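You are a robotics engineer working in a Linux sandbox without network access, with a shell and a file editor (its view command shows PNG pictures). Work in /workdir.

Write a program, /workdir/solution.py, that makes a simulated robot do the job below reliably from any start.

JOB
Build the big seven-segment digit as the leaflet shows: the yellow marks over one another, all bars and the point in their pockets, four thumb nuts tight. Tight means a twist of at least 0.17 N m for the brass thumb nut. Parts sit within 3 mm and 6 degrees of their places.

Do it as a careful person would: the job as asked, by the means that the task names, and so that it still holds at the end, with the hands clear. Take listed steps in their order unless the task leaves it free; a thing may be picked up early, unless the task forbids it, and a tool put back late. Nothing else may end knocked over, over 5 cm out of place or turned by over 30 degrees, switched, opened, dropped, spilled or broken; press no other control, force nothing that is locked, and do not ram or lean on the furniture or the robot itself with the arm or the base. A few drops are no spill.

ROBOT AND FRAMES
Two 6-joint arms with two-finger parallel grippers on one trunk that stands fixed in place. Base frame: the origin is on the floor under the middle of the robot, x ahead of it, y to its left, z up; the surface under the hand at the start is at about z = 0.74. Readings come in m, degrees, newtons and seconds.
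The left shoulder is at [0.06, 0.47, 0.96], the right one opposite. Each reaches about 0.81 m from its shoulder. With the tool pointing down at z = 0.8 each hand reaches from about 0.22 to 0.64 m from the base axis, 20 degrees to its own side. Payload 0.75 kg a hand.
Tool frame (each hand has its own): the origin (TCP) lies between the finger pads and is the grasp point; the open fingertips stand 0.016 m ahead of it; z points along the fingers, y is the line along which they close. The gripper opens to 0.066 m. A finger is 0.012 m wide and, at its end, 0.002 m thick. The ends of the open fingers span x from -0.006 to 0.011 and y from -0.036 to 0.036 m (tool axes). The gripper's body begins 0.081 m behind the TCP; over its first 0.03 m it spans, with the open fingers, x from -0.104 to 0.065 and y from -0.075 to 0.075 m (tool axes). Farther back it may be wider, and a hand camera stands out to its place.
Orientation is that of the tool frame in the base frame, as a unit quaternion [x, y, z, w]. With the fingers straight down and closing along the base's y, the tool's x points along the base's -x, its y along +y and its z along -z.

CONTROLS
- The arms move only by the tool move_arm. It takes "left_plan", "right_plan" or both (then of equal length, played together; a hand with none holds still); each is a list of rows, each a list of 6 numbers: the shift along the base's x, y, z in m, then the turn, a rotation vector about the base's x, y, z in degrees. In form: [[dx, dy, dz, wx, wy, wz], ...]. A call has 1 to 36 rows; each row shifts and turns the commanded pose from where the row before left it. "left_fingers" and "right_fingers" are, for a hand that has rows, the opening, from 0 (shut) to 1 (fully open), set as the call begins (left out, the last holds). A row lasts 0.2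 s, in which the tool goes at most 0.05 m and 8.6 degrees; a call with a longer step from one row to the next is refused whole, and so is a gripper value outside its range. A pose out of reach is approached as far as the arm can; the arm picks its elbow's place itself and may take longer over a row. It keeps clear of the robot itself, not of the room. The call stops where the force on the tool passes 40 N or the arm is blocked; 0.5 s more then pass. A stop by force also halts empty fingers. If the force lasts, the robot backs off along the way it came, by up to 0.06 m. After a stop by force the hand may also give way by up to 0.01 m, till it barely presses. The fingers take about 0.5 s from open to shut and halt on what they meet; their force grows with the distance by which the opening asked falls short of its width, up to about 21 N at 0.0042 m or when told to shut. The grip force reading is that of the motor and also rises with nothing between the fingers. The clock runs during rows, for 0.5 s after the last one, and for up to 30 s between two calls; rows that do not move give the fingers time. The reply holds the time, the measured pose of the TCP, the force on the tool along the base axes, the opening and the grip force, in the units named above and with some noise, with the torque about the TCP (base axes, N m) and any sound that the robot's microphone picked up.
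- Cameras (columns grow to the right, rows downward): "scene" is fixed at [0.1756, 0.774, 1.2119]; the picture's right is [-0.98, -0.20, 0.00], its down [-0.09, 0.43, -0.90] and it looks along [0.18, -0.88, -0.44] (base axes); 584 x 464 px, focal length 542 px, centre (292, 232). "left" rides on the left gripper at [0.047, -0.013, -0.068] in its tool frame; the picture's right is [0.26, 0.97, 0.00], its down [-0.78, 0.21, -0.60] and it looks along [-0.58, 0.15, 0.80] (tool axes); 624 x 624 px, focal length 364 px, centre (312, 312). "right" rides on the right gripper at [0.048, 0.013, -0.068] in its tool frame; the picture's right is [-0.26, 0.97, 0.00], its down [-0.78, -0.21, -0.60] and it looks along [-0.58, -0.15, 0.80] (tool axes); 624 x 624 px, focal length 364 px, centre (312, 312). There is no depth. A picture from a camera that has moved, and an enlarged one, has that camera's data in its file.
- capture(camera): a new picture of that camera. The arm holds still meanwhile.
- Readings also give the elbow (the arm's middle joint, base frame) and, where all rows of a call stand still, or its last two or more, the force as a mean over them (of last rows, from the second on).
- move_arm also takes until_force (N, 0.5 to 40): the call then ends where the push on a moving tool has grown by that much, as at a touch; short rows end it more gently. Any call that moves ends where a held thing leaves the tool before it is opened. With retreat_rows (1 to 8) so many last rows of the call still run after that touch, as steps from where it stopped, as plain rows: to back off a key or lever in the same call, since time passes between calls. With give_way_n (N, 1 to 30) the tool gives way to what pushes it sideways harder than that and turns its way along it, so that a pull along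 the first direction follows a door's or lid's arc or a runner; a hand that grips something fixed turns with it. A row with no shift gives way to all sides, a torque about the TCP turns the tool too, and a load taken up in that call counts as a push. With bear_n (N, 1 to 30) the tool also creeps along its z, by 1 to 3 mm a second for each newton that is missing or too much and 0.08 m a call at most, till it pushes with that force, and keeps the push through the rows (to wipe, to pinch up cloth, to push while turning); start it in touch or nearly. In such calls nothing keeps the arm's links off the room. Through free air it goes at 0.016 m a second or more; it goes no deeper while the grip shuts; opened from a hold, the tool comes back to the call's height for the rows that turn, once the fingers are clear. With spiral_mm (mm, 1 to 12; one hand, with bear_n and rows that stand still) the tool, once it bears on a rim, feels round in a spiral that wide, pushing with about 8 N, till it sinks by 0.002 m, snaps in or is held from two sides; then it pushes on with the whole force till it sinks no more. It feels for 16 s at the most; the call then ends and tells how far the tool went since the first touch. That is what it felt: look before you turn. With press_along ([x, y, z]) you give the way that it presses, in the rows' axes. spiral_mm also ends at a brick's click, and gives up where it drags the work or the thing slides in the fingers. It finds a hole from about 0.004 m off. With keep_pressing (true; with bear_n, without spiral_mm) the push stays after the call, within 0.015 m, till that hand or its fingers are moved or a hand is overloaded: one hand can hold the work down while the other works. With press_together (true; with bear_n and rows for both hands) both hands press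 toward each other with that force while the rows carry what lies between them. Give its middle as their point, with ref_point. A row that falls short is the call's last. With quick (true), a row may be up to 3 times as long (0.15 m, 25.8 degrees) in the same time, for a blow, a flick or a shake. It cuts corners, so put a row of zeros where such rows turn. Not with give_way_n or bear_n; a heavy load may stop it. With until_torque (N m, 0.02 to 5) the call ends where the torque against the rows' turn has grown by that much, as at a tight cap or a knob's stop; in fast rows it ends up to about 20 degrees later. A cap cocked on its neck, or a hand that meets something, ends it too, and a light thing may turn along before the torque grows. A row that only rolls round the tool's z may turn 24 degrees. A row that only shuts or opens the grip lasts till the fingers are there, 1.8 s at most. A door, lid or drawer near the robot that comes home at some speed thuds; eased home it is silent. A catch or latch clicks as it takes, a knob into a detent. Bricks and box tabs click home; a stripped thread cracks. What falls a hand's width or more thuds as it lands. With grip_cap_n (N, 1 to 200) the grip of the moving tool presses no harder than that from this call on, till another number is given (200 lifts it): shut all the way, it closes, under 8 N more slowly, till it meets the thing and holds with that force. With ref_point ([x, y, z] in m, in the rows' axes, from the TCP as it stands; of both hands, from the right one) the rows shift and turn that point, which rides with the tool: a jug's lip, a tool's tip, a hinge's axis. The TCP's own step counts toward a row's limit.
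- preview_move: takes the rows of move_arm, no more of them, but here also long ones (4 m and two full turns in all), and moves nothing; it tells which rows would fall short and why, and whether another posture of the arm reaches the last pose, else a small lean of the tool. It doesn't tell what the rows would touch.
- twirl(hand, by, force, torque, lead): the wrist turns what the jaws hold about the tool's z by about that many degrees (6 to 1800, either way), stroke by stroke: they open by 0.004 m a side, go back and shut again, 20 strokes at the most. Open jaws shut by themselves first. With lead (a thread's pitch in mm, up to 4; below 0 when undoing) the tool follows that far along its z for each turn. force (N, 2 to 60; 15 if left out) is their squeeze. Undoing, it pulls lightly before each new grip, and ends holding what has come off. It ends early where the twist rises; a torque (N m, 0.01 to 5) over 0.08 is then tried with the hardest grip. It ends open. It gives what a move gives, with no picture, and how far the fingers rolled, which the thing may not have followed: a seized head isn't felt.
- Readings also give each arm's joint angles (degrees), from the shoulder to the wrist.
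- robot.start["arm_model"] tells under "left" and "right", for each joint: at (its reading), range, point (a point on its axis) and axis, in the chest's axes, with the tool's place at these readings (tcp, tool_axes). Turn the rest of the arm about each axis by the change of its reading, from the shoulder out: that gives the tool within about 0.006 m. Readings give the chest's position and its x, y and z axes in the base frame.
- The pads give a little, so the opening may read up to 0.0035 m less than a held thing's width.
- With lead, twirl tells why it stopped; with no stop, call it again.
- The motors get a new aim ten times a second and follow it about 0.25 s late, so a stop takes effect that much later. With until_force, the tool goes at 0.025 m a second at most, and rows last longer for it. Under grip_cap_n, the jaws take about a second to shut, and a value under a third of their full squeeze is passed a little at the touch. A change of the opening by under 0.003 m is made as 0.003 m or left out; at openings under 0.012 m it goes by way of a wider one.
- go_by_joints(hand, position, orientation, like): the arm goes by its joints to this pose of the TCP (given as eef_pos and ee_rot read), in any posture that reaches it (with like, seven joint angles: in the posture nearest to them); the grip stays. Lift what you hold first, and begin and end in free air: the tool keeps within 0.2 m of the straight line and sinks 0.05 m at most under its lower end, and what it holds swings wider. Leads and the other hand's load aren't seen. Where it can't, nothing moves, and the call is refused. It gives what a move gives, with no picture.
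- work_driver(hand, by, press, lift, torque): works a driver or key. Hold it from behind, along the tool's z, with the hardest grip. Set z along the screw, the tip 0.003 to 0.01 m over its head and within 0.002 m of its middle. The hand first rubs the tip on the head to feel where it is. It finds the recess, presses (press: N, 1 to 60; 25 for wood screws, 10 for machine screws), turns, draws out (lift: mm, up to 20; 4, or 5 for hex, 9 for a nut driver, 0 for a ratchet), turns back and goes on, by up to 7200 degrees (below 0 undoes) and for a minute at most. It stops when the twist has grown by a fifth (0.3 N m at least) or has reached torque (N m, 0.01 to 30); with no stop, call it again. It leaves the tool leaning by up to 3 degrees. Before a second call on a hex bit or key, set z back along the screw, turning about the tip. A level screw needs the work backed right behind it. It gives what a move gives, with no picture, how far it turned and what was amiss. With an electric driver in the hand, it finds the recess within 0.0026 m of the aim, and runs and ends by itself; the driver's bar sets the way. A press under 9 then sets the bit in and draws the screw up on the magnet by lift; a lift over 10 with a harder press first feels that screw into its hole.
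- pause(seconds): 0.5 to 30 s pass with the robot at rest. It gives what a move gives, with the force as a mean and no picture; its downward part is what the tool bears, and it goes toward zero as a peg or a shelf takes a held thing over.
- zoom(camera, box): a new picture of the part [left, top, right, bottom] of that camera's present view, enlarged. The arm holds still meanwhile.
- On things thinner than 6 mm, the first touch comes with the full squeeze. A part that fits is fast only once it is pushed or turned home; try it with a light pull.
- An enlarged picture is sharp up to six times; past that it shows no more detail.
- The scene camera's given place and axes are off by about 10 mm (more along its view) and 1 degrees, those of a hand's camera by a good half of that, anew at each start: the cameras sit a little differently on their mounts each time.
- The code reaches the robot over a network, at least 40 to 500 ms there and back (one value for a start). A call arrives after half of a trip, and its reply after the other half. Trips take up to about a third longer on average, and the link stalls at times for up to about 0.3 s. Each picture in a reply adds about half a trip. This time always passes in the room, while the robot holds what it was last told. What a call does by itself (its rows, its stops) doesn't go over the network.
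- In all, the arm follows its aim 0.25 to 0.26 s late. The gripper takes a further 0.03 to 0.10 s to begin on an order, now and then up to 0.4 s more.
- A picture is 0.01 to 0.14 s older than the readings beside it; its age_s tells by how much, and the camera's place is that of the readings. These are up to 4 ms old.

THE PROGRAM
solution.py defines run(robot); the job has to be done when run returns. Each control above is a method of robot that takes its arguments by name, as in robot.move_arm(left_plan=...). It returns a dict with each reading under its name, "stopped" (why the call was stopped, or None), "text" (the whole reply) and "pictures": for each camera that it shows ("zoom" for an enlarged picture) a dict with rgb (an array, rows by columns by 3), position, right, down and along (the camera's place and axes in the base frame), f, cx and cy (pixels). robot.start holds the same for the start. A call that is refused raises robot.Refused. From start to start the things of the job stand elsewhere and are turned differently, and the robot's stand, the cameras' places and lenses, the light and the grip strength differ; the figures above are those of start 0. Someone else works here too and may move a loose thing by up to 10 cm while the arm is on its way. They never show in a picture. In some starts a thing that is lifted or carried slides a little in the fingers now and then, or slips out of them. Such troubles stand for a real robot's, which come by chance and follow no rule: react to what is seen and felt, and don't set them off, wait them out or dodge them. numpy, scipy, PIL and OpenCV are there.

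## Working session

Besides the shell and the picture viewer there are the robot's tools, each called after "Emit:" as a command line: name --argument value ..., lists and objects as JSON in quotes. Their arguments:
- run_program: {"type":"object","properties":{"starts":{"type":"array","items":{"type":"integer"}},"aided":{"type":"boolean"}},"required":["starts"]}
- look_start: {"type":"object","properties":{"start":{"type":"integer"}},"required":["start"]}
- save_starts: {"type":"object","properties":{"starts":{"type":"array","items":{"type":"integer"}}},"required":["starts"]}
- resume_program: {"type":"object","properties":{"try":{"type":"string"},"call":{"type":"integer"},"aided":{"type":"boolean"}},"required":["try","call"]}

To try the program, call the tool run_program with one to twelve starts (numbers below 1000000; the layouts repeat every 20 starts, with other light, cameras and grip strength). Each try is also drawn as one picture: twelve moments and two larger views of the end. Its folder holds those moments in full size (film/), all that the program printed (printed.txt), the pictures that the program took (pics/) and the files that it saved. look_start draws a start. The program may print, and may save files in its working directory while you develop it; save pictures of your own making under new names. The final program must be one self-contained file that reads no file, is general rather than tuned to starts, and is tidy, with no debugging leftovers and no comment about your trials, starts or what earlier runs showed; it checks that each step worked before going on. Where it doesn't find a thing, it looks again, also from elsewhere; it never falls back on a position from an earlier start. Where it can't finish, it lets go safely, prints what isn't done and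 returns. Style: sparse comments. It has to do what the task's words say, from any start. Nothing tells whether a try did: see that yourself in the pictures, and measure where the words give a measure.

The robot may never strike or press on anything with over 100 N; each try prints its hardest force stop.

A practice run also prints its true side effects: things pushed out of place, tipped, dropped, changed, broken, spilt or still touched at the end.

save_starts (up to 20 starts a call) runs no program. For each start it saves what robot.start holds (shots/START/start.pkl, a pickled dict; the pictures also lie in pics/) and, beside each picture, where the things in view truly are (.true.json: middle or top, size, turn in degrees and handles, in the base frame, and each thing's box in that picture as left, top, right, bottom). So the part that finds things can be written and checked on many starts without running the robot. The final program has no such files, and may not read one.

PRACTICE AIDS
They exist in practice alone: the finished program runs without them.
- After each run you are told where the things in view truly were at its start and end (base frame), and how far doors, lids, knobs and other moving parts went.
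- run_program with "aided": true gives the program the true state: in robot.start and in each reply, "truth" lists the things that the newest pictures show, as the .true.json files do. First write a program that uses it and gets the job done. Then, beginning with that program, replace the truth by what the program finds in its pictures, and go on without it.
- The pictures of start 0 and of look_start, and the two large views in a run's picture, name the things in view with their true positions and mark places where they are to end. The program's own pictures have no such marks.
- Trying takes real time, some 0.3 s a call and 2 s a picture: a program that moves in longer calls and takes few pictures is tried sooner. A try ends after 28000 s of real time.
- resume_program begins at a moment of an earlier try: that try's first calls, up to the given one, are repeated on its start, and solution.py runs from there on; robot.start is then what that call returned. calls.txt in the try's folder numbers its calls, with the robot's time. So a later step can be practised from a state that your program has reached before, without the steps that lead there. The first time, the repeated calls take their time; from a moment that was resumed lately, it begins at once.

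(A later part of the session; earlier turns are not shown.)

```bash
cd /workdir && cat src/a_base.py src/b_arm.py
```

```text
"""Builds the big seven-segment digit with two soft arms, guided by the hand cameras."""
import functools
import itertools
import math

import cv2
import numpy as np
from scipy.spatial import ConvexHull
from scipy.spatial.transform import Rotation

MM = 0.001
EX, EY, EZ = np.eye(3)


def unit(v):
    v = np.asarray(v, float)
    return v / np.maximum(np.linalg.norm(v, axis=-1, keepdims=True), 1e-12)


def norm(v):
    return float(np.linalg.norm(v))


def rot(vector):
    return cv2.Rodrigues(np.asarray(vector, float))[0]


def turn(axis, degrees):
    return rot(unit(axis) * np.radians(degrees))


def rotvec(matrix):
    return Rotation.from_matrix(matrix[:3, :3]).as_rotvec()


def frame(position=(0, 0, 0), rotation=None):
    pose = np.eye(4)
    pose[:3, 3] = position
    if rotation is not None:
        pose[:3, :3] = rotation
    return pose


def inv(pose):
    return frame(-pose[:3, :3].T @ pose[:3, 3], pose[:3, :3].T)


def apply(pose, points):
    return np.asarray(points, float) @ pose[:3, :3].T + pose[:3, 3]


def moved(pose, shift):
    return frame(pose[:3, 3] + shift, pose[:3, :3])


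def nudged(pose, step):
    """The pose shifted by step[:3] and turned about its own origin by step[3:], in the outer axes."""
    return frame(pose[:3, 3] + step[:3], rot(step[3:]) @ pose[:3, :3])


def gap(goal, pose):
    return np.r_[goal[:3, 3] - pose[:3, 3], rotvec(goal[:3, :3] @ pose[:3, :3].T)]


def angle(a, b):
    return float(np.degrees(np.arccos(np.clip(unit(a) @ unit(b), -1, 1))))


def yaw_of(pose):
    return float(np.degrees(np.arctan2(pose[1, 0], pose[0, 0])))


def wrap(degrees, period=360):
    return (degrees + period / 2) % period - period / 2


def aligning(a, b):
    """The smallest rotation that takes direction a to direction b."""
    axis = np.cross(a, b)
    return turn(axis, angle(a, b)) if norm(axis) > 1e-9 else np.eye(3)




DOWN = np.diag([-1.0, 1.0, -1.0])
LINKS = np.array([[0, 0, 0], [0.05955, 0, 0.3], [0, 0, 0.3], [0, 0, 0], [0, 0, 0], [0, 0, 0.1998]])
LOWEST = np.radians([-170, -100, 26, -170, 15, -170])
HIGHEST = np.radians([170, 66, 170, 170, 122, 170])
PLAY = np.radians([0.2, 0.4, 0.35, 0.05, 0.03, 0.2])
STICKINESS = np.array([0.15, 0.02, 0.15, 0.003, 0.003, 0.001])
FULL_OPENING = 0.066


def pointing(yaw, pitch=0.0, roll=0.0):
    """A tool orientation; a positive pitch leans the fingertips toward the camera's side."""
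    return turn(EZ, yaw) @ DOWN @ turn(EY, pitch) @ turn(EX, roll)


def read_pose(reply, side):
    return frame(reply[side + '_eef_pos'], Rotation.from_quat(reply[side + '_ee_rot']).as_matrix())


def camera_pose(picture):
    left, _, right = np.linalg.svd(np.array([picture['right'], picture['down'], picture['along']]).T)
    return frame(picture['position'], left @ right)


class Arm:
    """One arm. Poses are true ones: the joints' readings plus their calibrated offsets."""

    def __init__(self, robot, side):
        self.robot, self.side = robot, side
        self.sign = 1 if side == 'left' else -1
        self.shoulder = np.array(robot.start['chest position']).round(3) + [0.06, 0.47 * self.sign, 0]
        self.axes = np.array([-self.sign * EZ, EY, EY, -self.sign * EZ, EY, -self.sign * EZ])
        self.offset, self.shift, self.droop = np.zeros(6), np.zeros(3), np.zeros(6)
        self.stopped = None
        self.take(robot.start)
        self.command = self.q.copy()
        self.nominal_mount = inv(self.forward(self.q)) @ camera_pose(robot.start['pictures'][side])
        self.mount = self.nominal_mount

    def chain(self, q):
        point, rotation, points, axes = self.shoulder, np.eye(3), [], []
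        for axis, link, amount in zip(self.axes, LINKS, q):
            points.append(point)
            axes.append(rotation @ axis)
            rotation = rotation @ rot(axis * amount)
            point = point + rotation @ link
        return frame(point, rotation), np.array(points), np.array(axes)

    def forward(self, q):
        return self.chain(q)[0]

    def jacobian(self, q, at=np.zeros(3)):
        pose, points, axes = self.chain(q)
        return np.c_[np.cross(axes, apply(pose, at) - points), axes].T

    def solve(self, pose):
        """The joint readings that put the tool at this pose, or None."""
        x, y, z = pose[:3, 3] - LINKS[5, 2] * pose[:3, 2] - self.shoulder - self.shift
        upper, fore, skew = norm(LINKS[1]), LINKS[2, 2], math.atan2(LINKS[1, 0], LINKS[1, 2])
        cosine = (x * x + y * y + z * z - upper ** 2 - fore ** 2) / (2 * upper * fore)
        if abs(cosine) > 1:
            return None
        bend, heading = math.acos(cosine), math.atan2(y, x)
        lean = math.atan2(math.hypot(x, y), z) - math.atan2(fore * math.sin(bend), upper + fore * cosine)
        wrist = (rot(EZ * heading) @ rot(EY * (lean + bend))).T @ pose[:3, :3]
        q = np.array([-self.sign * heading, lean - skew, bend + skew,
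                      -self.sign * math.atan2(wrist[1, 2], wrist[0, 2]),
                      math.acos(min(1, max(-1, wrist[2, 2]))),
                      -self.sign * math.atan2(wrist[2, 1], -wrist[2, 0])]) - self.offset
        return q if (q > LOWEST).all() and (q < HIGHEST).all() else None

    def pose_at(self, q):
        return moved(self.forward(q + self.offset), self.shift)

    @property
    def pose(self):
        return self.pose_at(self.q)

    def refined(self, q, measured, spread):
        """The joints near q that best explain a measured tool pose."""
        weights = np.r_[np.full(3, 1e4), np.full(3, 1 / spread)]
        system = np.r_[self.jacobian(q) * weights[:, None], np.eye(6) * 2e3]
        wanted = np.r_[gap(measured, self.forward(q)) * weights, np.zeros(6)]
        return q + np.linalg.lstsq(system, wanted, rcond=None)[0]

    def take(self, reply):
        rounded = np.radians(np.delete(reply[self.side + '_joint angles'], 2))
        self.q = self.refined(rounded, read_pose(reply, self.side), 7e-4)
        self.width = reply[self.side + '_gripper_width']
        self.force = np.array(reply[self.side + '_force'])
        self.torque = np.array(reply[self.side + '_torque'])

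    def send(self, commands, **options):
        """Plays joint commands as rows; tells whether they all ran."""
        poses = [self.forward(q) for q in [self.command, *commands]]
        rows = [gap(b, a) * np.repeat([1, 180 / np.pi], 3) for a, b in zip(poses, poses[1:])]
        for first in range(0, len(rows), 36):
            plan = np.array(rows[first:first + 36])
            reply = self.robot.move_arm(**{self.side + '_plan': plan.tolist()}, **options)
            self.take(reply)
            self.command, self.stopped = commands[first + len(plan) - 1], reply['stopped']
            if self.stopped or np.abs(self.q - self.command).max() > np.radians(9):
                self.command, self.droop = self.q.copy(), np.zeros(6)
                return False
        return True

    def through(self, waypoints, pace=1.0, **options):
        """Goes through these joint positions, the last with the joints' play taken up."""
        before, way = self.q, np.sign(waypoints[-1] - ([self.q] + waypoints)[-2])
        ends = [q - self.droop for q in waypoints[:-1]] + [waypoints[-1] - self.droop + way * PLAY]
        commands = []
        for start, end in zip([self.command] + ends, ends):
            swing = np.abs(end - start)
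            count = math.ceil(max(swing.sum() / 0.14, swing[:3].sum() / 0.06, 1e-6) / pace)
            commands += [start + (end - start) * (i + 1) / count for i in range(count)]
        done = self.send(commands + commands[-1:], **options)
        if done:
            self.learn(before, way)
        return done

    def learn(self, before, way):
        lag = self.q - self.command
        slid = (self.q - before) * way > np.radians(0.08)
        self.droop = np.where(slid, lag + way * PLAY, np.clip(self.droop, lag - PLAY, lag + PLAY))

    def nudge(self, error, at=np.zeros(3), feed=np.zeros(3), lever=0.04):
        """One feedback step for the tool's point `at`: the wrist, which sticks least, takes most of the error."""
        jacobian = self.jacobian(self.q + self.offset, at)
        weights = np.r_[1, 1, 1, np.full(3, lever)]
        system = np.r_[jacobian * weights[:, None], np.diag(STICKINESS)]
        change = np.linalg.lstsq(system, np.r_[error * weights, np.zeros(6)], rcond=None)[0]
        return self.send([self.command + 0.45 * change + np.linalg.solve(jacobian, np.r_[feed, 0, 0, 0])])

    def fingers(self, opening, **options):
        fraction = float(np.clip(opening / FULL_OPENING, 0, 1))
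        self.send([self.command] * 2, **{self.side + '_fingers': fraction}, **options)
```

```bash
cd /workdir && cat src/c1_shapes.py src/c2_hand.py src/d_vision.py
```

```text
GOLD, RED, GREEN, PALE, DARK, ANY = range(6)


def box(x0, x1, y0, y1):
    return np.array([(x0, y0), (x1, y0), (x1, y1), (x0, y1)], float)


def oblong(x, y, length, width):
    return box(x - length / 2, x + length / 2, y - width / 2, y + width / 2)


def circle(x, y, radius, sides=32):
    turns = (np.arange(sides) + 0.5) * 2 * np.pi / sides
    return np.c_[x + radius * np.cos(turns), y + radius * np.sin(turns)]


def raised(outline, z):
    return np.c_[outline, np.full(len(outline), z)] * MM


def hull_planes(points):
    planes = ConvexHull(points).equations
    return planes[np.unique(planes.round(6), axis=0, return_index=True)[1]]


def moved_planes(pose, planes):
    normals = planes[:, :3] @ pose[:3, :3].T
    return np.c_[normals, planes[:, 3] - normals @ pose[:3, 3]]


class Shape:
    """A thing's model, given in millimetres: edges to look for, and convex solids that take up room."""

    def __init__(self, name, paint, step):
        self.name, self.paint, self.step = name, paint, step * MM
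        self.solids, self.hulls, self.rows = [], [], []

    def edge(self, start, end, faces, inward, paint, kind):
        count = max(1, round(norm(end - start) / self.step))
        for share in (np.arange(count) + 0.5) / count:
            self.rows.append(np.r_[start + (end - start) * share, unit(end - start), *faces, inward, paint, kind])

    def sides(self, outline, z):
        ring = raised(outline, z)
        return [(a, b, unit(np.cross(b - a, EZ))) for a, b in zip(ring, np.roll(ring, -1, 0))]

    def solid(self, points):
        self.hulls.append(points)
        self.solids.append(hull_planes(points))

    def prism(self, outline, low, high, paint=None, rims=(True, True), creases=False):
        """An upright block. Its edges count on the thing's outline, and the top rim everywhere."""
        paint = self.paint if paint is None else paint
        self.solid(np.r_[raised(outline, low), raised(outline, high)])
        for z, face, wanted in zip((low, high), (-EZ, EZ), rims):
            for a, b, out in self.sides(outline, z) if wanted else ():
                self.edge(a, b, (face, out), -face - out, paint, creases)
        sides = self.sides(outline, low)
        for (a, _, out), (_, _, before) in zip(sides, sides[-1:] + sides):
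            self.edge(a, a + EZ * (high - low) * MM, (before, out), -before - out, paint, 0)

    def patch(self, outline, z, paint, face=EZ):
        """A painted area on a face, or with paint ANY the rim of a hole."""
        for a, b, out in self.sides(outline, z):
            self.edge(a, b, (face, face), -out, paint, 2)

    def finish(self):
        table = np.array(self.rows)
        self.points, self.tangents, self.face_a, self.face_b, self.inward = np.split(table[:, :15], 5, axis=1)
        self.paints, self.kinds = table[:, 15:].T.astype(int)
        self.corners = np.concatenate(self.hulls)
        self.mark = self.points[self.paints == GOLD].mean(0) if GOLD in self.paints else None
        self.middle = (self.corners.min(0) + self.corners.max(0)) / 2
        self.height = self.corners[:, 2].max()
        self.radius = np.linalg.norm(self.corners - self.middle, axis=1).max()
        return self


STUDS = np.array([(x, y, 0) for x in (92, -92) for y in (48, -48)]) * MM
CROSS_BARS = [(56, 0), (0, 0), (-56, 0)]
UPRIGHT_BARS = [(28, 28), (28, -28), (-28, 28), (-28, -28)]
POINT_PLACE = (-56, -48)
CHIP_X = -34


def segments(length, width):
    return ([oblong(x, y, width, length) for x, y in CROSS_BARS]
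            + [oblong(x, y, length, width) for x, y in UPRIGHT_BARS])


def base_shape():
    shape = Shape('base', PALE, 4)
    shape.prism(oblong(0, 0, 215.2, 123), 2, 11.4, creases=True)
    shape.patch(box(-107, -87.9, -35.1, 35.1), 12.5, GOLD)
    for x, y, _ in STUDS / MM:
        shape.prism(circle(x, y, 2.9, 16), 12, 67, ANY, rims=(False, False))
    return shape.finish()


def board_shape():
    shape = Shape('lamp board', GREEN, 4)
    shape.prism(oblong(0, 0, 211.8, 123.8), 1, 2.4)
    shape.prism(oblong(CHIP_X, 0, 14, 26), 2.4, 15, DARK)
    shape.patch(box(-103.2, -90.8, -30.2, 30.2), 2.8, GOLD)
    for outline in segments(38.5, 7.1):
        shape.patch(outline, 2.8, ANY)
    for x, y, _ in STUDS / MM:
        shape.patch(circle(x, y, 3.6, 8), 2.4, ANY)
    return shape.finish()


def reflector_shape():
    shape = Shape('reflector', DARK, 4)
    shape.prism(oblong(0, 0, 211.8, 123.9), 0.5, 10)
    shape.patch(box(-103.2, -90.8, -30.2, 30.2), 10.4, GOLD)
    for outline in segments(38.7, 12.7) + [oblong(x, 0, 34, 34) for x in (-28, 28)]:
        shape.patch(outline, 10, ANY)
    shape.patch(circle(*POINT_PLACE, 5.4, 12), 10, ANY)
    for x, y, _ in STUDS / MM:
        shape.prism(circle(x, y, 9, 16), 10, 20.1, rims=(False, True))
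        shape.patch(circle(x, y, 3.5, 8), 20.1, ANY)
    return shape.finish()


def ring_shape(name, paint, radius, sides, height, bore):
    shape = Shape(name, paint, 1.5)
    shape.prism(circle(0, 0, radius, sides), 0, height, creases=True)
    shape.patch(circle(0, 0, bore, 20), height, ANY)
    shape.patch(circle(0, 0, bore, 20), 0, ANY, -EZ)
    return shape.finish()


def bar_shape():
    shape = Shape('bar', RED, 2)
    head = np.array([(-26, 0), (-19, -7), (19, -7), (26, 0), (19, 7), (-19, 7)]) * (0.993, 0.98)
    shape.prism(head, 10, 21.8, creases=True)
    shape.prism(oblong(0, 0, 38, 12), 1, 10, rims=(True, False), creases=True)
    return shape.finish()


def point_shape():
    shape = Shape('point', RED, 1.5)
    shape.prism(circle(0, 0, 7), 10, 21.8, creases=True)
    shape.prism(circle(0, 0, 5), 1, 10, rims=(True, False), creases=True)
    return shape.finish()


BASE, BOARD, REFLECTOR = base_shape(), board_shape(), reflector_shape()
SPACER, NUT = ring_shape('spacer', PALE, 7.5, 32, 20, 3.35), ring_shape('nut', GOLD, 12.5, 12, 15, 3.25)
BAR, POINT = bar_shape(), point_shape()


BLADE = [(-3.5, 0, 16), (7.5, 0, 16), (-3.5, 2, 16), (7.5, 2, 16), (19, 5, -36), (19, 24, -36),
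         (-27, 6, -48), (-27, 27, -48), (-27, 7, -60), (-27, 28, -60), (19, 7, -60), (19, 28, -60)]
KNUCKLE = [(x, y, z) for x, z in ((17, -33), (28, -43), (28, -54), (20, -81), (-20, -81), (-20, -33)) for y in (6, 28)]


def block(x0, x1, y0, y1, z0, z1):
    return np.r_[raised(box(x0, x1, y0, y1), z0), raised(box(x0, x1, y0, y1), z1)]


def finger_hulls(opening):
    return [(np.array(part) * MM + EY * opening / 2) * (1, side, 1) for part in (BLADE, KNUCKLE) for side in (1, -1)]


@functools.lru_cache(None)
def finger_solids(opening):
    return [hull_planes(hull) for hull in finger_hulls(opening)]


def ramp(value, start, end):
    return np.clip((value - start) / (end - start), 0, 1)


def likeness(rgb, paint):
    """How much colours look like a paint rather than like the wooden tray, from 0 to 1."""
    logs = np.log(rgb + np.float32(8))
    warm, dry, light = logs[..., 0] - logs[..., 1], logs[..., 1] - logs[..., 2], rgb.mean(-1)
    if paint == GOLD:
        golden = np.maximum(ramp(dry - 1.6 * warm, 0.17, 0.37), ramp(dry, 0.68, 0.92))
        return golden * ramp(warm, -0.2, -0.05) * ramp(warm - 0.25 * dry, 0.5, 0.35)
    if paint == RED:
        return ramp(warm - 0.55 * dry, 0.08, 0.35)
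    if paint == GREEN:
        return ramp(warm, 0, -0.2)
    if paint == PALE:
        return ramp(np.hypot(1.5 * (warm - 0.03), dry - 0.06), 0.36, 0.2) * ramp(light, 55, 85)
    if paint == DARK:
        return ramp(np.hypot(warm, dry - 0.05), 0.45, 0.25) * ramp(light, 130, 90)
    return np.ones_like(light)


def hidden(eye, points, solids, margin=0.0):
    """Which points lie behind any of these convex solids, seen from the eye."""
    result = np.zeros(len(points), bool)
    rays = points - eye
    reach = 1 - 0.6 * MM / np.linalg.norm(rays, axis=1)
    for planes in solids:
        slope = rays @ planes[:, :3].T
        share = (margin - planes[:, :3] @ eye - planes[:, 3]) / np.where(slope == 0, 1e-12, slope)
        enter = np.where(slope < 0, share, 0).max(1)
        leave = np.where(slope >= 0, share, 1).min(1)
        result |= (enter < leave) & (enter < reach)
    return result


class Picture:
    """A hand camera's picture with the camera's true pose and whatever stands in front of the scene."""

    def __init__(self, data, pose, blockers=()):
        self.rgb = data['rgb'].astype(np.float32)
        self.size = np.array(self.rgb.shape[1::-1])
        self.focal, self.centre = data['f'], np.array([data['cx'], data['cy']]) - 0.5
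        self.pose, self.blockers = pose, list(blockers)

    @property
    def eye(self):
        return self.pose[:3, 3]

    def local(self, points):
        return (points - self.eye) @ self.pose[:3, :3]

    def project(self, points):
        local = self.local(points)
        return local[..., :2] / np.maximum(local[..., 2:], 1e-3) * self.focal + self.centre

    def on_level(self, pixels, z):
        """Where the rays through these pixels meet the level z."""
        flat = (np.asarray(pixels, float) - self.centre) / self.focal
        rays = np.concatenate([flat, np.ones_like(flat[..., :1])], -1) @ self.pose[:3, :3].T
        return self.eye + rays * (z - self.eye[2]) / np.minimum(rays[..., 2:], -1e-3)

    def shows(self, points, also=(), margin=0.7 * MM):
        pixels = self.project(points)
        inside = (pixels > 3).all(1) & (pixels < self.size - 4).all(1)
        inside[inside] = ~hidden(self.eye, points[inside], [*self.blockers, *also], margin)
        return inside

    def sample(self, pixels):
        pixels = pixels.astype(np.float32)
        return cv2.remap(self.rgb, pixels[..., 0], pixels[..., 1], cv2.INTER_LINEAR, borderMode=cv2.BORDER_REPLICATE)


def visible_edges(shape, pose, picture, others=()):
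    """The model's edge points that the picture can show, and which of them lie on an outline."""
    eye = apply(inv(pose), picture.eye)
    toward = unit(eye - shape.points)
    a, b = (shape.face_a * toward).sum(1), (shape.face_b * toward).sum(1)
    outline = (a * b < 0) | (shape.kinds == 2)
    chosen = np.flatnonzero(np.where(shape.kinds == 0, outline, np.maximum(a, b) > 0.1))
    chosen = chosen[picture.shows(apply(pose, shape.points[chosen]), others)]
    chosen = chosen[~hidden(eye, shape.points[chosen], shape.solids, -0.15 * MM)]
    return chosen, outline[chosen]


def find_edges(shape, pose, picture, chosen, outline, reach):
    """Looks across each edge for its image: the offsets in pixels, their quality and how the pose moves them."""
    points = apply(pose, shape.points[chosen])
    pixels, local = picture.project(points), picture.local(points)
    along = unit(picture.project(points + 1e-4 * shape.tangents[chosen] @ pose[:3, :3].T) - pixels)
    across = np.c_[along[:, 1], -along[:, 0]]
    inward = picture.project(points + 1e-4 * shape.inward[chosen] @ pose[:3, :3].T) - pixels
    across *= np.where((inward * across).sum(1) > 0, -1, 1)[:, None]
    scale = picture.focal / local[:, 2]
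    width = max(reach * np.median(scale), 1.2)
    stride = max(0.5, width / 8)
    offsets = np.arange(-round(2.5 * width / stride) - 7, round(2.5 * width / stride) + 8) * stride
    line = pixels[:, None] + across[:, None] * offsets[:, None]
    colours = sum(picture.sample(line + along[:, None] * shift) for shift in (-1.5, 0, 1.5)) / 3
    colours = cv2.GaussianBlur(colours, (7, 1), 1.2)
    slope = np.linalg.norm(np.gradient(colours, axis=1), axis=2)
    inner, outer = np.roll(colours, 4, 1), np.roll(colours, -4, 1)
    quality = ramp(np.linalg.norm(inner - outer, axis=2) / (colours.mean(2) + 40), 0.04, 0.25)
    for paint in set(shape.paints[chosen]) - {ANY}:
        rows = shape.paints[chosen] == paint
        within, without = likeness(inner[rows], paint), likeness(outer[rows], paint)
        match = np.where(outline[rows, None], within * (1 - 0.7 * without), np.maximum(within, without))
        quality[rows] *= 0.08 + 0.92 * ramp(match, 0.05, 0.7)
    quality *= (slope > np.roll(slope, 1, 1)) & (slope >= np.roll(slope, -1, 1))
    quality[:, :4] = quality[:, -4:] = 0
    rows, best = np.arange(len(chosen)), (quality * np.exp(-0.5 * (offsets / width) ** 2)).argmax(1).clip(1, None)
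    before, peak, after = (slope[rows, best + k] for k in (-1, 0, 1))
    found = offsets[best] + stride * np.clip((before - after) / np.minimum(2 * (before + after) - 4 * peak, -1e-6), -1, 1)
    push = np.c_[across, -(across * local[:, :2]).sum(1) / local[:, 2]] * scale[:, None] @ picture.pose[:3, :3].T
    noise = np.hypot(0.3, 0.1 * MM * scale)
    jacobian = np.c_[push, np.cross(points - pose[:3, 3], push)]
    return np.c_[found / noise, quality[rows, best], np.maximum(0.35 * width / noise, 1.5), jacobian / noise[:, None]]


class Fit:
    """A model's pose as fitted to pictures; support is the share of its edges that were found there."""

    def __init__(self, shape, pictures, guess, spread, reaches, others=(), axes=np.eye(3), start=None):
        self.shape, self.pose = shape, guess if start is None else start
        self.support, self.matches, self.knowledge = 0.0, 0.0, np.zeros((6, 6))
        scaled = np.kron(np.eye(2), axes.T) / (np.array(spread) * np.repeat([MM, np.pi / 180], 3))[:, None]
        prior = scaled.T @ scaled
        for reach in reaches:
            seen = [(picture, *visible_edges(shape, self.pose, picture, others)) for picture in pictures]
            found = [find_edges(shape, self.pose, *view, reach * MM) for view in seen if len(view[1]) > 3]
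            if not found:
                self.support, self.matches = 0.0, 0.0
                break
            table = np.concatenate(found)
            (offset, quality, tolerance), jacobian = table[:, :3].T, table[:, 3:]
            step, pull = np.zeros(6), prior @ gap(guess, self.pose)
            for _ in range(6):
                weight = quality / (1 + ((offset - jacobian @ step) / tolerance) ** 2)
                weight *= min(1, 25 * len(found) / (weight.sum() + 1e-9)) / (tolerance / 1.5)
                self.knowledge = jacobian.T @ (jacobian * weight[:, None])
                step = np.linalg.solve(self.knowledge + prior, jacobian.T @ (weight * offset) + pull)
            self.pose = nudged(self.pose, step)
            self.matches = (np.sqrt(quality) * (np.abs(offset - jacobian @ step) < 3)).sum()
            self.support = self.matches / len(table)
        self.doubt = np.sqrt(np.diag(np.linalg.inv(self.knowledge + prior)))
```

```bash
cd /workdir && cat src/e_plates.py src/f_parts.py; cat dev/mk.sh dev/rec.py dev/lib.py dev/x8.py
```

```text
TABLE, TRAY = 0.740, 0.749
COARSE, FINE = (9, 6, 3, 1.5, 0.7, 0.4), (2.5, 1.2, 0.6, 0.3)


def blobs(picture, paint, least=12):
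    """Outlines of the patches of this paint."""
    mask = (likeness(cv2.blur(picture.rgb, (3, 3)), paint) > 0.5).astype(np.uint8)
    mask = cv2.morphologyEx(mask, cv2.MORPH_OPEN, np.ones((3, 3), np.uint8))
    outlines = cv2.findContours(mask, cv2.RETR_EXTERNAL, cv2.CHAIN_APPROX_NONE)[0]
    return [outline[:, 0] for outline in outlines if cv2.contourArea(outline) >= least]


def extent(points):
    """Middle, length, width and heading of the smallest level rectangle around these points."""
    middle, (length, width), heading = cv2.minAreaRect((points[:, :2] / MM).astype(np.float32))
    if length < width:
        length, width, heading = width, length, heading + 90
    return np.r_[np.array(middle) * MM, points[0, 2]], length, width, heading


def plates_in(picture, shapes, levels=(-0.012, 0.012, 0.036)):
    """Fits of the plates whose yellow marks show in the picture."""
    face = np.array([(x, y, 0.0) for x in (-78, -70, 70, 85) for y in (-25, 0, 25)]) * MM
    found = {}
    for outline, level in itertools.product(blobs(picture, GOLD, 150), levels):
        middle, length, width, heading = extent(picture.on_level(outline, TRAY + level))
        if not (45 < length < 95 and 7 < width < 0.55 * length):
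            continue
        for shape, side in itertools.product(shapes, (90, -90)):
            rotation = turn(EZ, heading + side)
            guess = frame(middle - rotation @ shape.mark, rotation)
            probes = apply(guess, face + EZ * shape.mark[2])
            probes = probes[picture.shows(probes)]
            if len(probes) < 4 or likeness(picture.sample(picture.project(probes)[None]), shape.paint).mean() < 0.6:
                continue
            fit = Fit(shape, [picture], guess, (20, 20, 20, 6, 6, 6), COARSE)
            if fit.support > 0.6 and fit.matches > max(90, found[shape].matches if shape in found else 0):
                found[shape] = fit
    return found


def cross_matrix(v):
    return np.cross(np.eye(3), v)


class Sighting:
    """A plate's pose relative to a hand camera, at known joint readings."""

    def __init__(self, picture, fit):
        self.q, self.shape, self.seen = picture.q, fit.shape, inv(picture.pose) @ fit.pose
        carried = np.block([[np.eye(3), -cross_matrix(fit.pose[:3, 3] - picture.eye)], [np.zeros((3, 3)), np.eye(3)]])
        wobble = carried @ np.diag(np.repeat([0.35 * MM, np.radians(0.08)], 3) ** 2) @ carried.T
        self.weights = np.linalg.cholesky(np.linalg.inv(np.linalg.inv(fit.knowledge + np.eye(6) * 100) + wobble)).T


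def calibrate(arm, sightings, plates, fixed_base, trusted):
    """Finds the arm's joint offsets and camera mount, and the plates' poses; returns each sighting's misfit."""
    shapes = [shape for shape in plates if any(sighting.shape is shape for sighting in sightings)]
    level = {shape: frame(plates[shape][:3, 3] * (1, 1, 0) + EZ * TRAY, turn(EZ, yaw_of(plates[shape]))) for shape in shapes}
    degree = np.pi / 180
    spread = [np.full(6, 2 * degree), np.repeat([5 * MM, 0.7 * degree], 3), np.array([25 if fixed_base else 0.1] * 2 + [25]) * MM]
    for shape in shapes:
        loose = 1e-4 if fixed_base else 1
        tilt = 0.001 if angle(plates[shape][:3, 2], plates[BASE][:3, 2]) < 1.5 and trusted else 1
        spread.append([loose, loose, 1e-5, 1e-4, 1e-4, loose] if shape is BASE else [1, 1, 1, tilt, tilt, 1])
    spread = np.concatenate(spread)

    def adopt(x):
        x = x * spread
        arm.offset, arm.mount, arm.shift = x[:6], nudged(arm.nominal_mount, x[6:12]), x[12:15]
        plates.update({shape: nudged(level[shape], step) for shape, step in zip(shapes, x[15:].reshape(-1, 6))})
        return np.array([s.weights @ gap(arm.pose_at(s.q) @ arm.mount @ s.seen, plates[s.shape]) for s in sightings])

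    x, trust = np.zeros(len(spread)), np.ones((len(sightings), 1))
    for tolerance in (300, 30, 10, 5, 4, 4):
        misfit = adopt(x)
        slopes = np.array([((adopt(x + step) - misfit) * trust).ravel() * 1e4 for step in np.eye(len(x)) * 1e-4])
        x = x - np.linalg.solve(slopes @ slopes.T + np.eye(len(x)), slopes @ (misfit * trust).ravel() + x)
        trust = (1 + (adopt(x) ** 2).sum(1, keepdims=True) / tolerance ** 2) ** -0.5
    return np.linalg.norm(adopt(x), axis=1)


def placed(arm, data, q, opening, held=()):
    """The picture with its camera at the place that the arm's calibration gives."""
    tool = arm.pose_at(q)
    solids = [*finger_solids(round(opening, 4)), *held]
    picture = Picture(data, tool @ arm.mount, [moved_planes(tool, planes) for planes in solids])
    picture.q, picture.data, picture.tool = q, data, tool
    return picture


def postures(shape):
    """Orientations in which a small part may be found; the upright ones come first."""
    def around(tilt, axis, span, step):
        return [turn(EZ, yaw) @ turn(axis, tilt) for yaw in range(0, span, step)]
    if shape is SPACER:
        return [np.eye(3)] + around(90, EY, 180, 15) + around(50, EY, 360, 30)
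    if shape is NUT:
        return around(0, EY, 30, 10) + around(90, EY, 180, 20) + around(55, EY, 360, 20) + around(25, EY, 360, 30)
    if shape is POINT:
        return [np.eye(3), turn(EY, 180)] + around(85, EY, 360, 20)
    return around(0, EX, 180, 8) + around(180, EX, 180, 12) + around(88, EX, 360, 12)


def resting(shape, rotation, middle, floor):
    """The pose with the shape's middle over this place and its lowest corner on the floor."""
    lowest = ((shape.corners - shape.middle) @ rotation[2]).min()
    return frame(np.r_[middle[:2], floor - lowest] - rotation @ shape.middle, rotation)


class PaintMap:
    """A picture's likeness to one paint, at a coarse scale, for matching silhouettes."""

    def __init__(self, picture, paint, distance):
        self.picture, self.zoom = picture, min(1.0, 1500 * distance / picture.focal)
        small = cv2.resize(picture.rgb, None, fx=self.zoom, fy=self.zoom, interpolation=cv2.INTER_AREA)
        self.map = np.pad(likeness(cv2.GaussianBlur(small, (3, 3), 0.6), paint), self.BORDER).astype(np.float32)

    BORDER = 120

    def pixels(self, points):
        return (self.picture.project(points) + 0.5) * self.zoom - 0.5 + self.BORDER

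    def source(self, pixel):
        return (np.asarray(pixel) - self.BORDER + 0.5) / self.zoom - 0.5

    def stencil(self, shape, pose):
        hulls = [cv2.convexHull(self.pixels(apply(pose, hull)).astype(np.float32))[:, 0] for hull in shape.hulls]
        low = np.concatenate(hulls).min(0).astype(int) - 4
        size = np.minimum(np.concatenate(hulls).max(0).astype(int) + 6 - low, 200)
        mask = np.zeros(size[::-1], np.uint8)
        for hull in hulls:
            cv2.fillConvexPoly(mask, ((hull - low) * 8).astype(np.int32), 1, shift=3)
        return low, mask

    def window(self, low, mask, slack=0):
        (left, top), (height, width) = low - slack, np.array(mask.shape) + 2 * slack
        part = self.map[max(top, 0):top + height, max(left, 0):left + width]
        return part if part.shape == (height, width) else np.zeros((height, width), np.float32)

    def match(self, shape, pose, slack=0):
        """How well the silhouette covers paint and only paint, and the pose moved to where it does so best."""
        low, mask = self.stencil(shape, pose)
        rim = cv2.dilate(mask, np.ones((7, 7), np.uint8)) - cv2.dilate(mask, np.ones((3, 3), np.uint8))
        template = (mask / max(mask.sum(), 1) - 0.8 * rim / max(rim.sum(), 1)).astype(np.float32)
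        _, score, _, where = cv2.minMaxLoc(cv2.matchTemplate(self.window(low, mask, slack), template, cv2.TM_CCORR))
        middle = apply(pose, shape.middle)
        return score, moved(pose, self.picture.on_level(self.source(self.pixels(middle) + where - slack), middle[2]) - middle)

    def erase(self, shape, pose):
        low, mask = self.stencil(shape, pose)
        self.window(low, mask)[cv2.dilate(mask, np.ones((5, 5), np.uint8)) > 0] = 0


def about_middle(shape, pictures, guess, spread, reaches, **options):
    return Fit(shape, pictures, guess, spread, reaches, **options)


def identify(paints, shapes, seed, floor):
    """The best fit of any of these shapes, in any posture, near the seed."""
    picture, guesses = paints.picture, []
    for shape in shapes:
        for rotation in postures(shape):
            guess = resting(shape, rotation, seed, floor)
            middle = apply(guess, shape.middle)
            guess = moved(guess, picture.on_level(picture.project(seed), middle[2]) - middle)
            score, guess = paints.match(shape, guess, 24 if shape is BAR else 10)
            guesses.append((score + 0.1 * (rotation[2, 2] > 0.99), shape, guess))
    guesses.sort(key=lambda entry: -entry[0])
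    upright = [entry for entry in guesses if entry[2][2, 2] > 0.99][:3]
    best = None
    for score, shape, guess in upright + [entry for entry in guesses[:7] if entry[2][2, 2] < 0.99]:
        if score < 0.3:
            continue
        tilt = 1.5 if guess[2, 2] > 0.99 else 10
        fit = Fit(shape, [picture], guess, (6, 6, 4, tilt, tilt, 10), (2.5, 1.5, 0.8, 0.4, 0.25))
        fit.cover = paints.match(shape, fit.pose)[0]
        fit.merit = fit.support + 0.6 * fit.cover + 0.06 * (tilt < 2)
        if best is None or fit.merit > best.merit:
            best = fit
    return best


def parts_in(picture, shapes, floor_at, wanted):
    """Fits of the small parts of these shapes, all of one paint, at places for which wanted() holds."""
    distance = (picture.eye[2] - TRAY) / max(-unit(picture.on_level(picture.size * (0.5, 0.3), TRAY) - picture.eye)[2], 0.4)
    paints, found = PaintMap(picture, shapes[0].paint, distance), []
    tried = np.zeros(paints.map.shape, np.uint8)
    for _ in range(40):
        solid = cv2.morphologyEx((paints.map > 0.5).astype(np.uint8), cv2.MORPH_CLOSE, np.ones((3, 3), np.uint8))
        _, labels, stats, _ = cv2.connectedComponentsWithStats(solid)
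        depth = cv2.distanceTransform(solid, cv2.DIST_L2, 3) * (tried == 0)
        _, thickness, _, pixel = cv2.minMaxLoc(depth)
        if thickness < 2:
            break
        seed = picture.on_level(paints.source(pixel), TRAY + 0.012)
        seed = picture.on_level(paints.source(pixel), floor_at(seed) + 0.012)
        pixel_size = picture.local(seed)[2] / picture.focal / paints.zoom
        label = labels[pixel[::-1]]
        cv2.circle(tried, pixel, int(np.clip(0.011 / pixel_size, 3, 60)), 1, -1)
        if stats[label, cv2.CC_STAT_AREA] * pixel_size ** 2 > 0.004 or not wanted(seed):
            tried[labels == label] = 1
            continue
        fit = identify(paints, shapes, seed, floor_at(seed))
        if fit and fit.support > 0.45 and fit.cover > 0.35 and fit.matches > 15:
            found.append(fit)
            paints.erase(fit.shape, fit.pose)
    return found
#!/bin/bash
cat $(ls src/*.py | grep -v z_run) dev/rec.py "$@" > solution.py
cat >> solution.py <<'F'
def run(robot):
    robot=Rec(robot)
    try: main(robot)
    finally: robot.save()
F
python3 -c "compile(open('solution.py').read(),'s','exec')"


import pickle, time, os
LOG=[]
class Rec:
    def __init__(s,robot):
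        s.r=robot; s.start=robot.start; s.Refused=robot.Refused
        s.add('start',{},robot.start)
    def add(s,name,kw,r):
        d={k:v for k,v in r.items() if k!='pictures'}
        d['pictures']={c:{a:b for a,b in p.items() if a!='rgb'} for c,p in r['pictures'].items()}
        LOG.append((name,kw,d))
    def __getattr__(s,name):
        def f(**kw):
            r=getattr(s.r,name)(**kw); s.add(name,kw,r); return r
        return f
    def save(s):
        pickle.dump(LOG,open('log.pkl','wb'))
def note(**k): LOG[-1][2].update(k)
np.set_printoptions(suppress=True,linewidth=200,precision=2)
import glob,pickle,json,sys,time,os
for _f in sorted(glob.glob('/workdir/src/*.py')): exec(compile(open(_f).read(),_f,'exec'))
from PIL import Image
from tile import tile
np.set_printoptions(suppress=True,linewidth=220,precision=2)
class FakeRobot:
    def __init__(s,start): s.start=start
def loadrun(name):
    """log entries with rgb attached (lazy path)"""
    d=f'/workdir/runs/{name}'; L=pickle.load(open(d+'/log.pkl','rb'))
    F=[f for f in sorted(glob.glob(d+'/pics/*.png'),key=lambda f:int(os.path.basename(f).split('_')[0])) if not os.path.basename(f).startswith('000_')]
    P=[r for n,k,r in L[1:] if r['pictures']]
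    for f,r in zip(F,P): r['file']=f
    return L,P
def data(r):
    d=dict(list(r['pictures'].values())[0]); d['rgb']=np.array(Image.open(r['file']).convert('RGB')); return d
def overlay(pic,items,gain=1.2,fingers=None,im=None):
    im=np.clip(pic.rgb*gain,0,255).astype('u1') if im is None else im
    for shape,pose,*col in items:
        c,o=visible_edges(shape,pose,pic)
        for u in pic.project(apply(pose,shape.points[c])): cv2.circle(im,(int(u[0]*16),int(u[1]*16)),14,col[0] if col else (255,0,255),-1,cv2.LINE_AA,4)
    return im
def picof(a,r):
    d=data(r); q=a.refined(r['q'],camera_pose(d)@inv(a.nominal_mount),2e-4)
    return placed(a,d,q,r['width'])
def calib_run(name,verbose=True):
    L,P=loadrun(name); rb=FakeRobot(L[0][2]); A={s:Arm(rb,s) for s in ('left','right')}; plates={}; out=[]
    for side,a in A.items():
        pics=[picof(a,r) for r in P if r.get('tag')=='cal' and r['side']==side]
        S=[]
        for p in pics:
            for sh,f in plates_in(p,(BASE,BOARD,REFLECTOR)).items(): S.append(Sighting(p,f)); plates.setdefault(sh,f.pose)
        m=calibrate(a,S,plates,side=='right',False); n0=len(S)
        for reaches in (COARSE[1:],FINE):
            pics=[placed(a,p.data,p.q,.066) for p in pics]; S=[]; F=[]
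            for p in pics:
                for sh,g in plates.items():
                    f=Fit(sh,[p],g,(5,5,5,1.5,1.5,1.5),reaches)
                    if f.support>.6 and f.matches>70: S.append(Sighting(p,f)); F.append((p,f))
            m2=calibrate(a,S,plates,side=='right',True)
        out+=[(placed(a,p.data,p.q,.066),f.shape) for p,f in F]
        if verbose: print(name[9:],side[0],n0,len(S),'mis',np.median(m).round(1),m.max().round(1),'|',np.median(m2).round(1),m2.max().round(1),'off',np.degrees(a.offset),'cam',gap(a.mount,a.nominal_mount)*np.repeat([1000,57.3],3),'sh',a.shift*1000)
    if verbose: print('    ',*[(sh.name[:4],(p[:3,3]*1000).round(1).tolist(),np.degrees(rotvec(p)).round(2).tolist()) for sh,p in plates.items()])
    return A,plates,P,out
RUNS=[os.path.basename(f) for f in sorted(glob.glob('/workdir/runs/012*'))]

def cal_cached(name):
    f=f'/workdir/runs/{name}/cal.pkl'
    if not os.path.exists(f):
        A,plates,P,out=calib_run(name); pickle.dump(({s:(a.offset,a.mount,a.shift) for s,a in A.items()},{s.name:p for s,p in plates.items()}),open(f,'wb'))
    c,pl=pickle.load(open(f,'rb')); L,P=loadrun(name); rb=FakeRobot(L[0][2]); A={s:Arm(rb,s) for s in c}
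    for s in c: A[s].offset,A[s].mount,A[s].shift=c[s]
    return A,{s:pl[s.name] for s in (BASE,BOARD,REFLECTOR)},P,L
def drawhull(im,pic,pts,col=(0,255,255)):
    l=pic.local(pts); H=ConvexHull(pts); E=[]
    for a,b in itertools.combinations(range(len(pts)),2):
        for t in np.linspace(0,1,12): E.append(pts[a]+(pts[b]-pts[a])*t)
    E=np.array(E); E=E[pic.local(E)[:,2]>.004]; u=np.clip(pic.project(E),-3000,3000)
    cv2.polylines(im,[(cv2.convexHull(u.astype('f4'))*16).astype('i4')],True,col,1,cv2.LINE_AA,4)
KIND={'white spacer':SPACER,'brass thumb nut':NUT,'red segment bar':BAR,'red decimal point':POINT}
BASES={0:(.385,-.08),2:(.385,-.08),1:(.385,.02),13:(.385,.02),8:(.385,-.03),5:(.435,-.13),7:(.435,-.03),9:(.435,-.03),16:(.435,-.03),11:(.435,.02),18:(.435,.02),3:(.485,-.03),4:(.485,-.03),6:(.485,-.03),14:(.485,-.03),17:(.485,-.03),12:(.485,-.08),15:(.485,-.08),19:(.485,-.08),10:(.535,-.08)}
def truth_parts(L,name,base):
    b=BASES[int(name.split('start')[1])%20]; M=base@inv(frame((*b,.749))); out=[]
    for n,k,r in L:
        for t in r.get('truth',[]):
            if t['name'] in KIND:
                p=apply(M,t['centre'])
                if not any(norm(p-o[1])<.004 for o in out): out.append((KIND[t['name']],p,t['tilt'],t['yaw']))
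    return out
def viewpoint(arm,target,dist,R):
    sight=unit([-.29,.075*arm.sign,.95])
    return frame(np.array(target)-R@(arm.mount[:3,3]+dist*sight),R)
def shoot(arm,tag,box=None):
    r=arm.robot.zoom(camera=arm.side,box=box) if box else arm.robot.capture(camera=arm.side)
    note(tag=tag,side=arm.side,q=arm.q,width=arm.width)
def go(A,q):
    up=np.radians([0,-6,0,0,0,0]); A.through([A.q+up,q+up,q])
def main(robot):
    L=Arm(robot,'left'); R=Arm(robot,'right')
    th=robot.start['truth']
    th=th if isinstance(th,list) else th['things']
    base=np.array([t for t in th if 'reflector' in t['name']][0]['centre'])+[0,.155,0]
    for A,B,s in ((L,R,1),(R,L,-1)):
        B.through([B.solve(frame((.25,-.45*s,1.0),pointing(0)))])
        C=[]
        for tgt in (base,base+[0,.12*s,0]):
            for yaw in range(-180,180,30):
                for pitch in (-30,0,30):
                    for roll in (-25,0,25):
                        Rm=pointing(yaw,pitch,roll); T=viewpoint(A,tgt,.25,Rm); q=A.solve(T)
                        if q is not None and T[2,3]>.885 and angle(tgt-(T@A.mount)[:3,3],-EZ)<42 and q[2]>.6 and abs(q[5])<2.6 and T[0,3]<base[0]+.08: C.append(q)
        C=np.array(C); S=C*[1,2,1.5,1.5,1.5,.6]; pick=[int(np.argmin(np.abs(C[:,3:]-[0,1.2,0]).sum(1)))]
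        while len(pick)<8: pick.append(int(np.argmax(np.min([np.linalg.norm(S-S[k],axis=1) for k in pick],0))))
        print(len(C))
        for q in sorted(C[pick],key=lambda q:q[5]): go(A,q); shoot(A,'cal')
        for dx,dy in ((-.09,.34),(.07,.34),(0,.42)):
            tgt=base+[dx,dy*s,-.01]; az=np.degrees(np.arctan2(*(tgt-A.shoulder)[1::-1]))
            for pitch in (10,0,-10,-20,-30):
                q=A.solve(viewpoint(A,tgt,.29,pointing(az,pitch)))
                if q is not None: go(A,q); shoot(A,'survey'); break
        for dx,dy in ((-.092,.048),(.092,.048)):
            tgt=base+[dx,dy*s,.03]; az=np.degrees(np.arctan2(*(tgt-A.shoulder)[1::-1]))
            for pitch in (0,-10,-20,-30,-40):
                q=A.solve(viewpoint(A,tgt,.19,pointing(az,pitch)))
                if q is not None: go(A,q); shoot(A,'stud'); shoot(A,'studzoom',[162,20,462,320]); break
        A.through([A.q+np.radians([0,-10,0,0,0,0])])
```

View /workdir/start0/pics/000_scene.png

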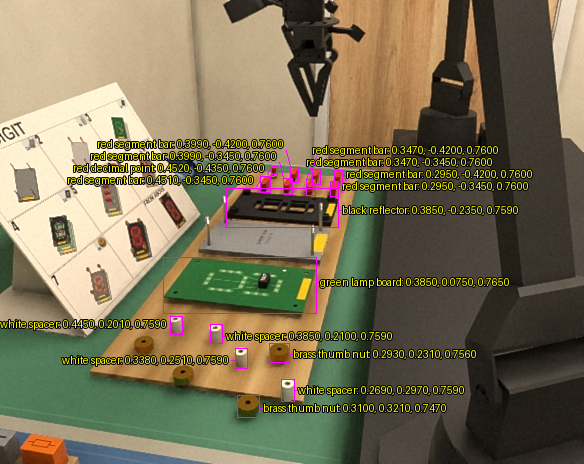

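```bash
cd /workdir && cat dev/v6.py dev/dims.py dev/v4.py dev/tile.py; ls runs; ls runs/012_start21/pics | head -40; cat runs/012_start21/printed.txt | head
```

```text
from lib import *
ims=[]; t0=time.time()
for n in RUNS:
    A,plates,P,L=cal_cached(n); base=plates[BASE]; TP=truth_parts(L,n,base)
    def floor_at(p):
        l=apply(inv(base),p); return TRAY if abs(l[0])<.125 and abs(l[1])<.385 else TABLE
    def wanted(p):
        l=apply(inv(base),p); return p[0]>.17 and l[0]<.2 and abs(l[1])<.55 and not any((abs(apply(inv(T),p)[:2])<(.108,.064)).all() for T in plates.values())
    for r in [r for r in P if r['tag']=='survey']:
        p=picof(A[r['side']],r); F=[]
        for shapes in ((SPACER,),(NUT,),(BAR,POINT)): F+=parts_in(p,shapes,floor_at,wanted)
        o=[]; hit=set()
        for f in F:
            m=apply(f.pose,f.shape.middle); k=int(np.argmin([norm(t[1]-m) for t in TP])); t=TP[k]; e=norm((t[1]-m)[:2])*1000; tl=angle(f.pose[:3,2],EZ)
            if f.shape in (SPACER,NUT): tl=min(tl,180-tl)
            if e<8: hit.add(k)
            if e>3.5 or t[0] is not f.shape or abs(tl-t[2])>8: o.append(f'{f.shape.name} e{e:.0f} tilt{tl:.0f}/{t[2]} s{f.support:.2f} c{f.cover:.2f} n{f.matches:.0f}')
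        miss=[t[0].name+str(t[2]) for k,t in enumerate(TP) if k not in hit and p.shows(t[1]+np.array([[0,0,0],[.012,0,0],[-.012,0,0],[0,.012,0],[0,-.012,0]])).all()]
        print(n[9:],r['side'][0],len(F),'min s %.2f c %.2f'%(min([f.support for f in F]+[1]),min([f.cover for f in F]+[1])),o,'MISS' if miss else '',miss or '')
        if o or miss: ims.append(overlay(p,[(f.shape,f.pose,(0,255,255) if f.shape.paint==RED else (255,0,255)) for f in F],1)[:460])
print(time.time()-t0); tile(ims[:9],'../view/a.jpg',3,460)
from lib import *
def optimise(build,par,views,iters=4,fixed=(),reaches=(2,1.2,.6,.4),sigma=None,show=True):
    """views: list of (picture,[(key,pose)],pose prior sigmas); build(par)->{key:Shape}. One common pose correction per view."""
    keys=[k for k in par if k not in fixed]; par=dict(par); p0=dict(par)
    views=[[v[0],list(v[1]),v[2]] for v in views]
    for reach in reaches:
        S=build(par); D={}
        for k in keys:
            S2=build({**par,k:par[k]+1e-3}); D[k]={n:(S2[n].points-S[n].points)/1e-3 if S2[n].points.shape==S[n].points.shape else S[n].points*0 for n in S}
        H=np.zeros((len(keys),)*2); g=np.zeros(len(keys)); keep=[]; allres=[]
        for v in views:
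            pic,items,sig=v; rows=[]; c=np.mean([p[:3,3] for n,p in items],0)
            for n,pose in items:
                ch,o=visible_edges(S[n],pose,pic)
                if len(ch)<6: continue
                t=find_edges(S[n],pose,pic,ch,o,reach*MM); push=t[:,3:6]
                rows.append(np.c_[t[:,:3],push,np.cross(apply(pose,S[n].points[ch])-c,push),np.array([((D[k][n][ch]@pose[:3,:3].T)*push).sum(1) for k in keys]).T])
            t=np.concatenate(rows); off,qu,tol=t[:,:3].T; J=t[:,3:9]; B=t[:,9:]; pr=np.diag(1/(np.array(sig)*np.repeat([MM,np.pi/180],3))**2); x=np.zeros(6)
            for _ in range(5):
                w=qu/(1+((off-J@x)/tol)**2); w*=min(1,60/w.sum()); A=np.linalg.inv(J.T@(J*w[:,None])+pr); x=A@(J.T@(w*off))
            C=J.T@(B*w[:,None]); H+=B.T@(B*w[:,None])-C.T@A@C; g+=B.T@(w*off)-C.T@x; keep.append((v,c,x,A@C)); allres+=list(abs(off-J@x)[qu>.3])
        H+=np.eye(len(keys))*.3; d=np.linalg.solve(H,g)
        for k,s in zip(keys,d): par[k]+=s
        for v,c,x,AC in keep:
            x=x-AC@d; M=frame(c+x[:3],rot(x[3:]))@frame(-c); v[1]=[(n,M@p) for n,p in v[1]]
    sd=np.sqrt(np.diag(np.linalg.inv(H)))
    if show: print('res',np.percentile(allres,[50,80]).round(2),' '.join(f'{k}={par[k]:.2f}({s:.2f})' for k,s in zip(keys,sd)))
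    return par,views
from dims import *
def build(p):
    g=lambda *k:[p[x] for x in k]
    b=Shape('base',PALE,4); b.prism(oblong(0,0,p['bl'],p['bw']),p['b0'],p['bh'],creases=True); b.patch(box(p['by0'],p['by1'],-p['byw'],p['byw']),p['byh'],GOLD)
    for x,y,_ in np.sign(STUDS): b.prism(circle(x*p['sx'],y*p['sy'],p['sr'],16),12,66,ANY,rims=(False,False))
    o=Shape('board',GREEN,4); o.prism(oblong(0,0,p['ol'],p['ow']),p['o0'],p['oh']); o.prism(oblong(p['cx'],0,p['cl'],p['cw']),p['oh'],p['ch'],DARK); o.patch(box(p['oy0'],p['oy1'],-p['oyw'],p['oyw']),p['oyh'],GOLD)
    for l in segments(p['pl'],p['pw']): o.patch(l,p['ph'],ANY)
    for x,y,_ in STUDS/MM: o.patch(circle(x,y,p['ohr'],8),p['oh'],ANY)
    r=Shape('refl',DARK,4); r.prism(oblong(0,0,p['rl'],p['rw']),p['r0'],p['rh']); r.patch(box(p['ry0'],p['ry1'],-p['ryw'],p['ryw']),p['ryh'],GOLD)
    for l in segments(p['kl'],p['kw'])+[oblong(x,0,p['wl'],p['ww']) for x in (-28,28)]: r.patch(l,p['kh'],ANY)
    r.patch(circle(*POINT_PLACE,p['dr'],12),p['kh'],ANY)
    for x,y,_ in STUDS/MM: r.prism(circle(x,y,p['br'],16),p['rh'],p['bt'],rims=(False,True)); r.patch(circle(x,y,p['rhr'],8),p['bt'],ANY)
    return {'base':b.finish(),'board':o.finish(),'refl':r.finish()}
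par=dict(bl=216,bw=122,b0=0,bh=12,by0=-108,by1=-89,byw=35,byh=12,sx=92,sy=48,sr=3,ol=212,ow=124,o0=0,oh=3,cx=-28,cl=14,cw=26,ch=15,oy0=-103.5,oy1=-90.5,oyw=30,oyh=3,pl=38.4,pw=7.2,ph=3,ohr=3.65,rl=212,rw=124,r0=0,rh=12,ry0=-103.5,ry1=-90.5,ryw=30,ryh=12,kl=38.8,kw=12.8,wl=34,ww=34,kh=12,dr=5.35,br=9,bt=20,rhr=3.5)
if not os.path.exists('v4.pkl'):
  V=[]
  for n,b in (('012_start21',(.385,.02)),('012_start42',(.385,-.08)),('012_start63',(.485,-.03))):
    A,plates,P,out=calib_run(n,False); W={'base':frame((*b,.749)),'board':frame((b[0],b[1]+.155,.757)),'refl':frame((b[0],b[1]-.155,.749))}
    for r in P:
        if r['tag'] not in('cal','stud'): continue
        p=picof(A[r['side']],r); F={k:Fit(s,[p],plates[s],(8,8,8,2,2,2),COARSE) for k,s in (('board',BOARD),('refl',REFLECTOR))}
        k=max(F,key=lambda k:F[k].matches)
        if F[k].support>.7 and F[k].matches>200:
            M=F[k].pose@inv(W[k]); p.data=None; p.rgb=p.rgb.astype('u1'); V.append((p,[(j,M@w) for j,w in W.items()],(50,50,50,10,10,10)))
  pickle.dump(V,open('v4.pkl','wb'))
V=pickle.load(open('v4.pkl','rb')); print(len(V))
for v in V: v[0].rgb=v[0].rgb.astype('f4')
par.update(bl=214.6,bw=122.5,b0=1,by0=-107,by1=-88,byh=12.5,sr=2.9,oh=2.4,o0=.5,cx=-34,cl=14.1,cw=26.3,oyh=2.8,ph=2.8,rh=10,ryh=10.4,kh=10,wl=34.1,ww=34.1,bt=20,byw=35.1,oyw=30.2,ryw=30.2)
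par,V=optimise(build,par,V,reaches=(2,1.5,1,.6,.4,.4,.4),fixed=('kh',))
S=build(par); ims=[]
for v in V:
    p=v[0]; pose=dict(v[1])['board']; c=apply(pose,[-.028,0,.01]); u=p.project(c)
    if p.shows(c[None])[0] and u.min()>45 and u.max()<579 and norm(c-p.eye)<.26:
        M=np.array([[5,0,225-5*u[0]],[0,5,225-5*u[1]]]); im=np.clip(cv2.warpAffine(p.rgb,M,(450,450),flags=cv2.INTER_CUBIC)*1.5,0,255).astype('u1')
        for w in p.project(apply(pose,S['board'].hulls[1])): cv2.circle(im,tuple(int(x) for x in M@np.r_[w,1]),3,(255,0,255),-1)
        ims.append(im)
tile(ims[:8],'../view/a.jpg',4,400)
import sys, numpy as np, cv2
from PIL import Image
def tile(files,out,cols=3,h=500,labels=None):
    ims=[]
    for i,f in enumerate(files):
        im=np.array(Image.open(f).convert('RGB')) if isinstance(f,str) else f.copy()
        im=cv2.resize(im,(int(im.shape[1]*h/im.shape[0]),h),interpolation=cv2.INTER_AREA if im.shape[0]>h else cv2.INTER_CUBIC)
        lab=labels[i] if labels else (f.split('/')[-1][:-4] if isinstance(f,str) else str(i))
        cv2.putText(im,lab,(5,16),0,0.55,(255,255,0),2)
        ims.append(im)
    rows=[np.hstack(ims[i:i+cols]) for i in range(0,len(ims),cols)]
    w=max(r.shape[1] for r in rows)
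    rows=[np.pad(r,((0,0),(0,w-r.shape[1]),(0,0))) for r in rows]
    Image.fromarray(np.vstack(rows)).save(out,quality=88)
if __name__=='__main__':
    tile(sys.argv[4:],sys.argv[1],int(sys.argv[2]),int(sys.argv[3]))
002_start1
003_start0
004_start0
005_start0
005_start1
005_start9
006_start0
007_start0
007_start29
007_start41
008_start0
009_start0
010_start0
010_start29
011_start29
012_start110
012_start135
012_start21
012_start42
012_start63
012_start84
000_left.json
000_left.png
000_right.json
000_right.png
000_scene.json
000_scene.png
007_left.json
007_left.png
011_left.json
011_left.png
015_left.json
015_left.png
019_left.json
019_left.png
023_left.json
023_left.png
027_left.json
027_left.png
030_left.json
030_left.png
033_left.json
033_left.png
036_left.json
036_left.png
039_left.json
039_left.png
041_left.json
041_left.png
044_left.json
044_left.png
045_zoom.json
045_zoom.png
048_left.json
048_left.png
049_zoom.json
049_zoom.png
057_right.json
057_right.png
060_right.json
060_right.png
75
65
```

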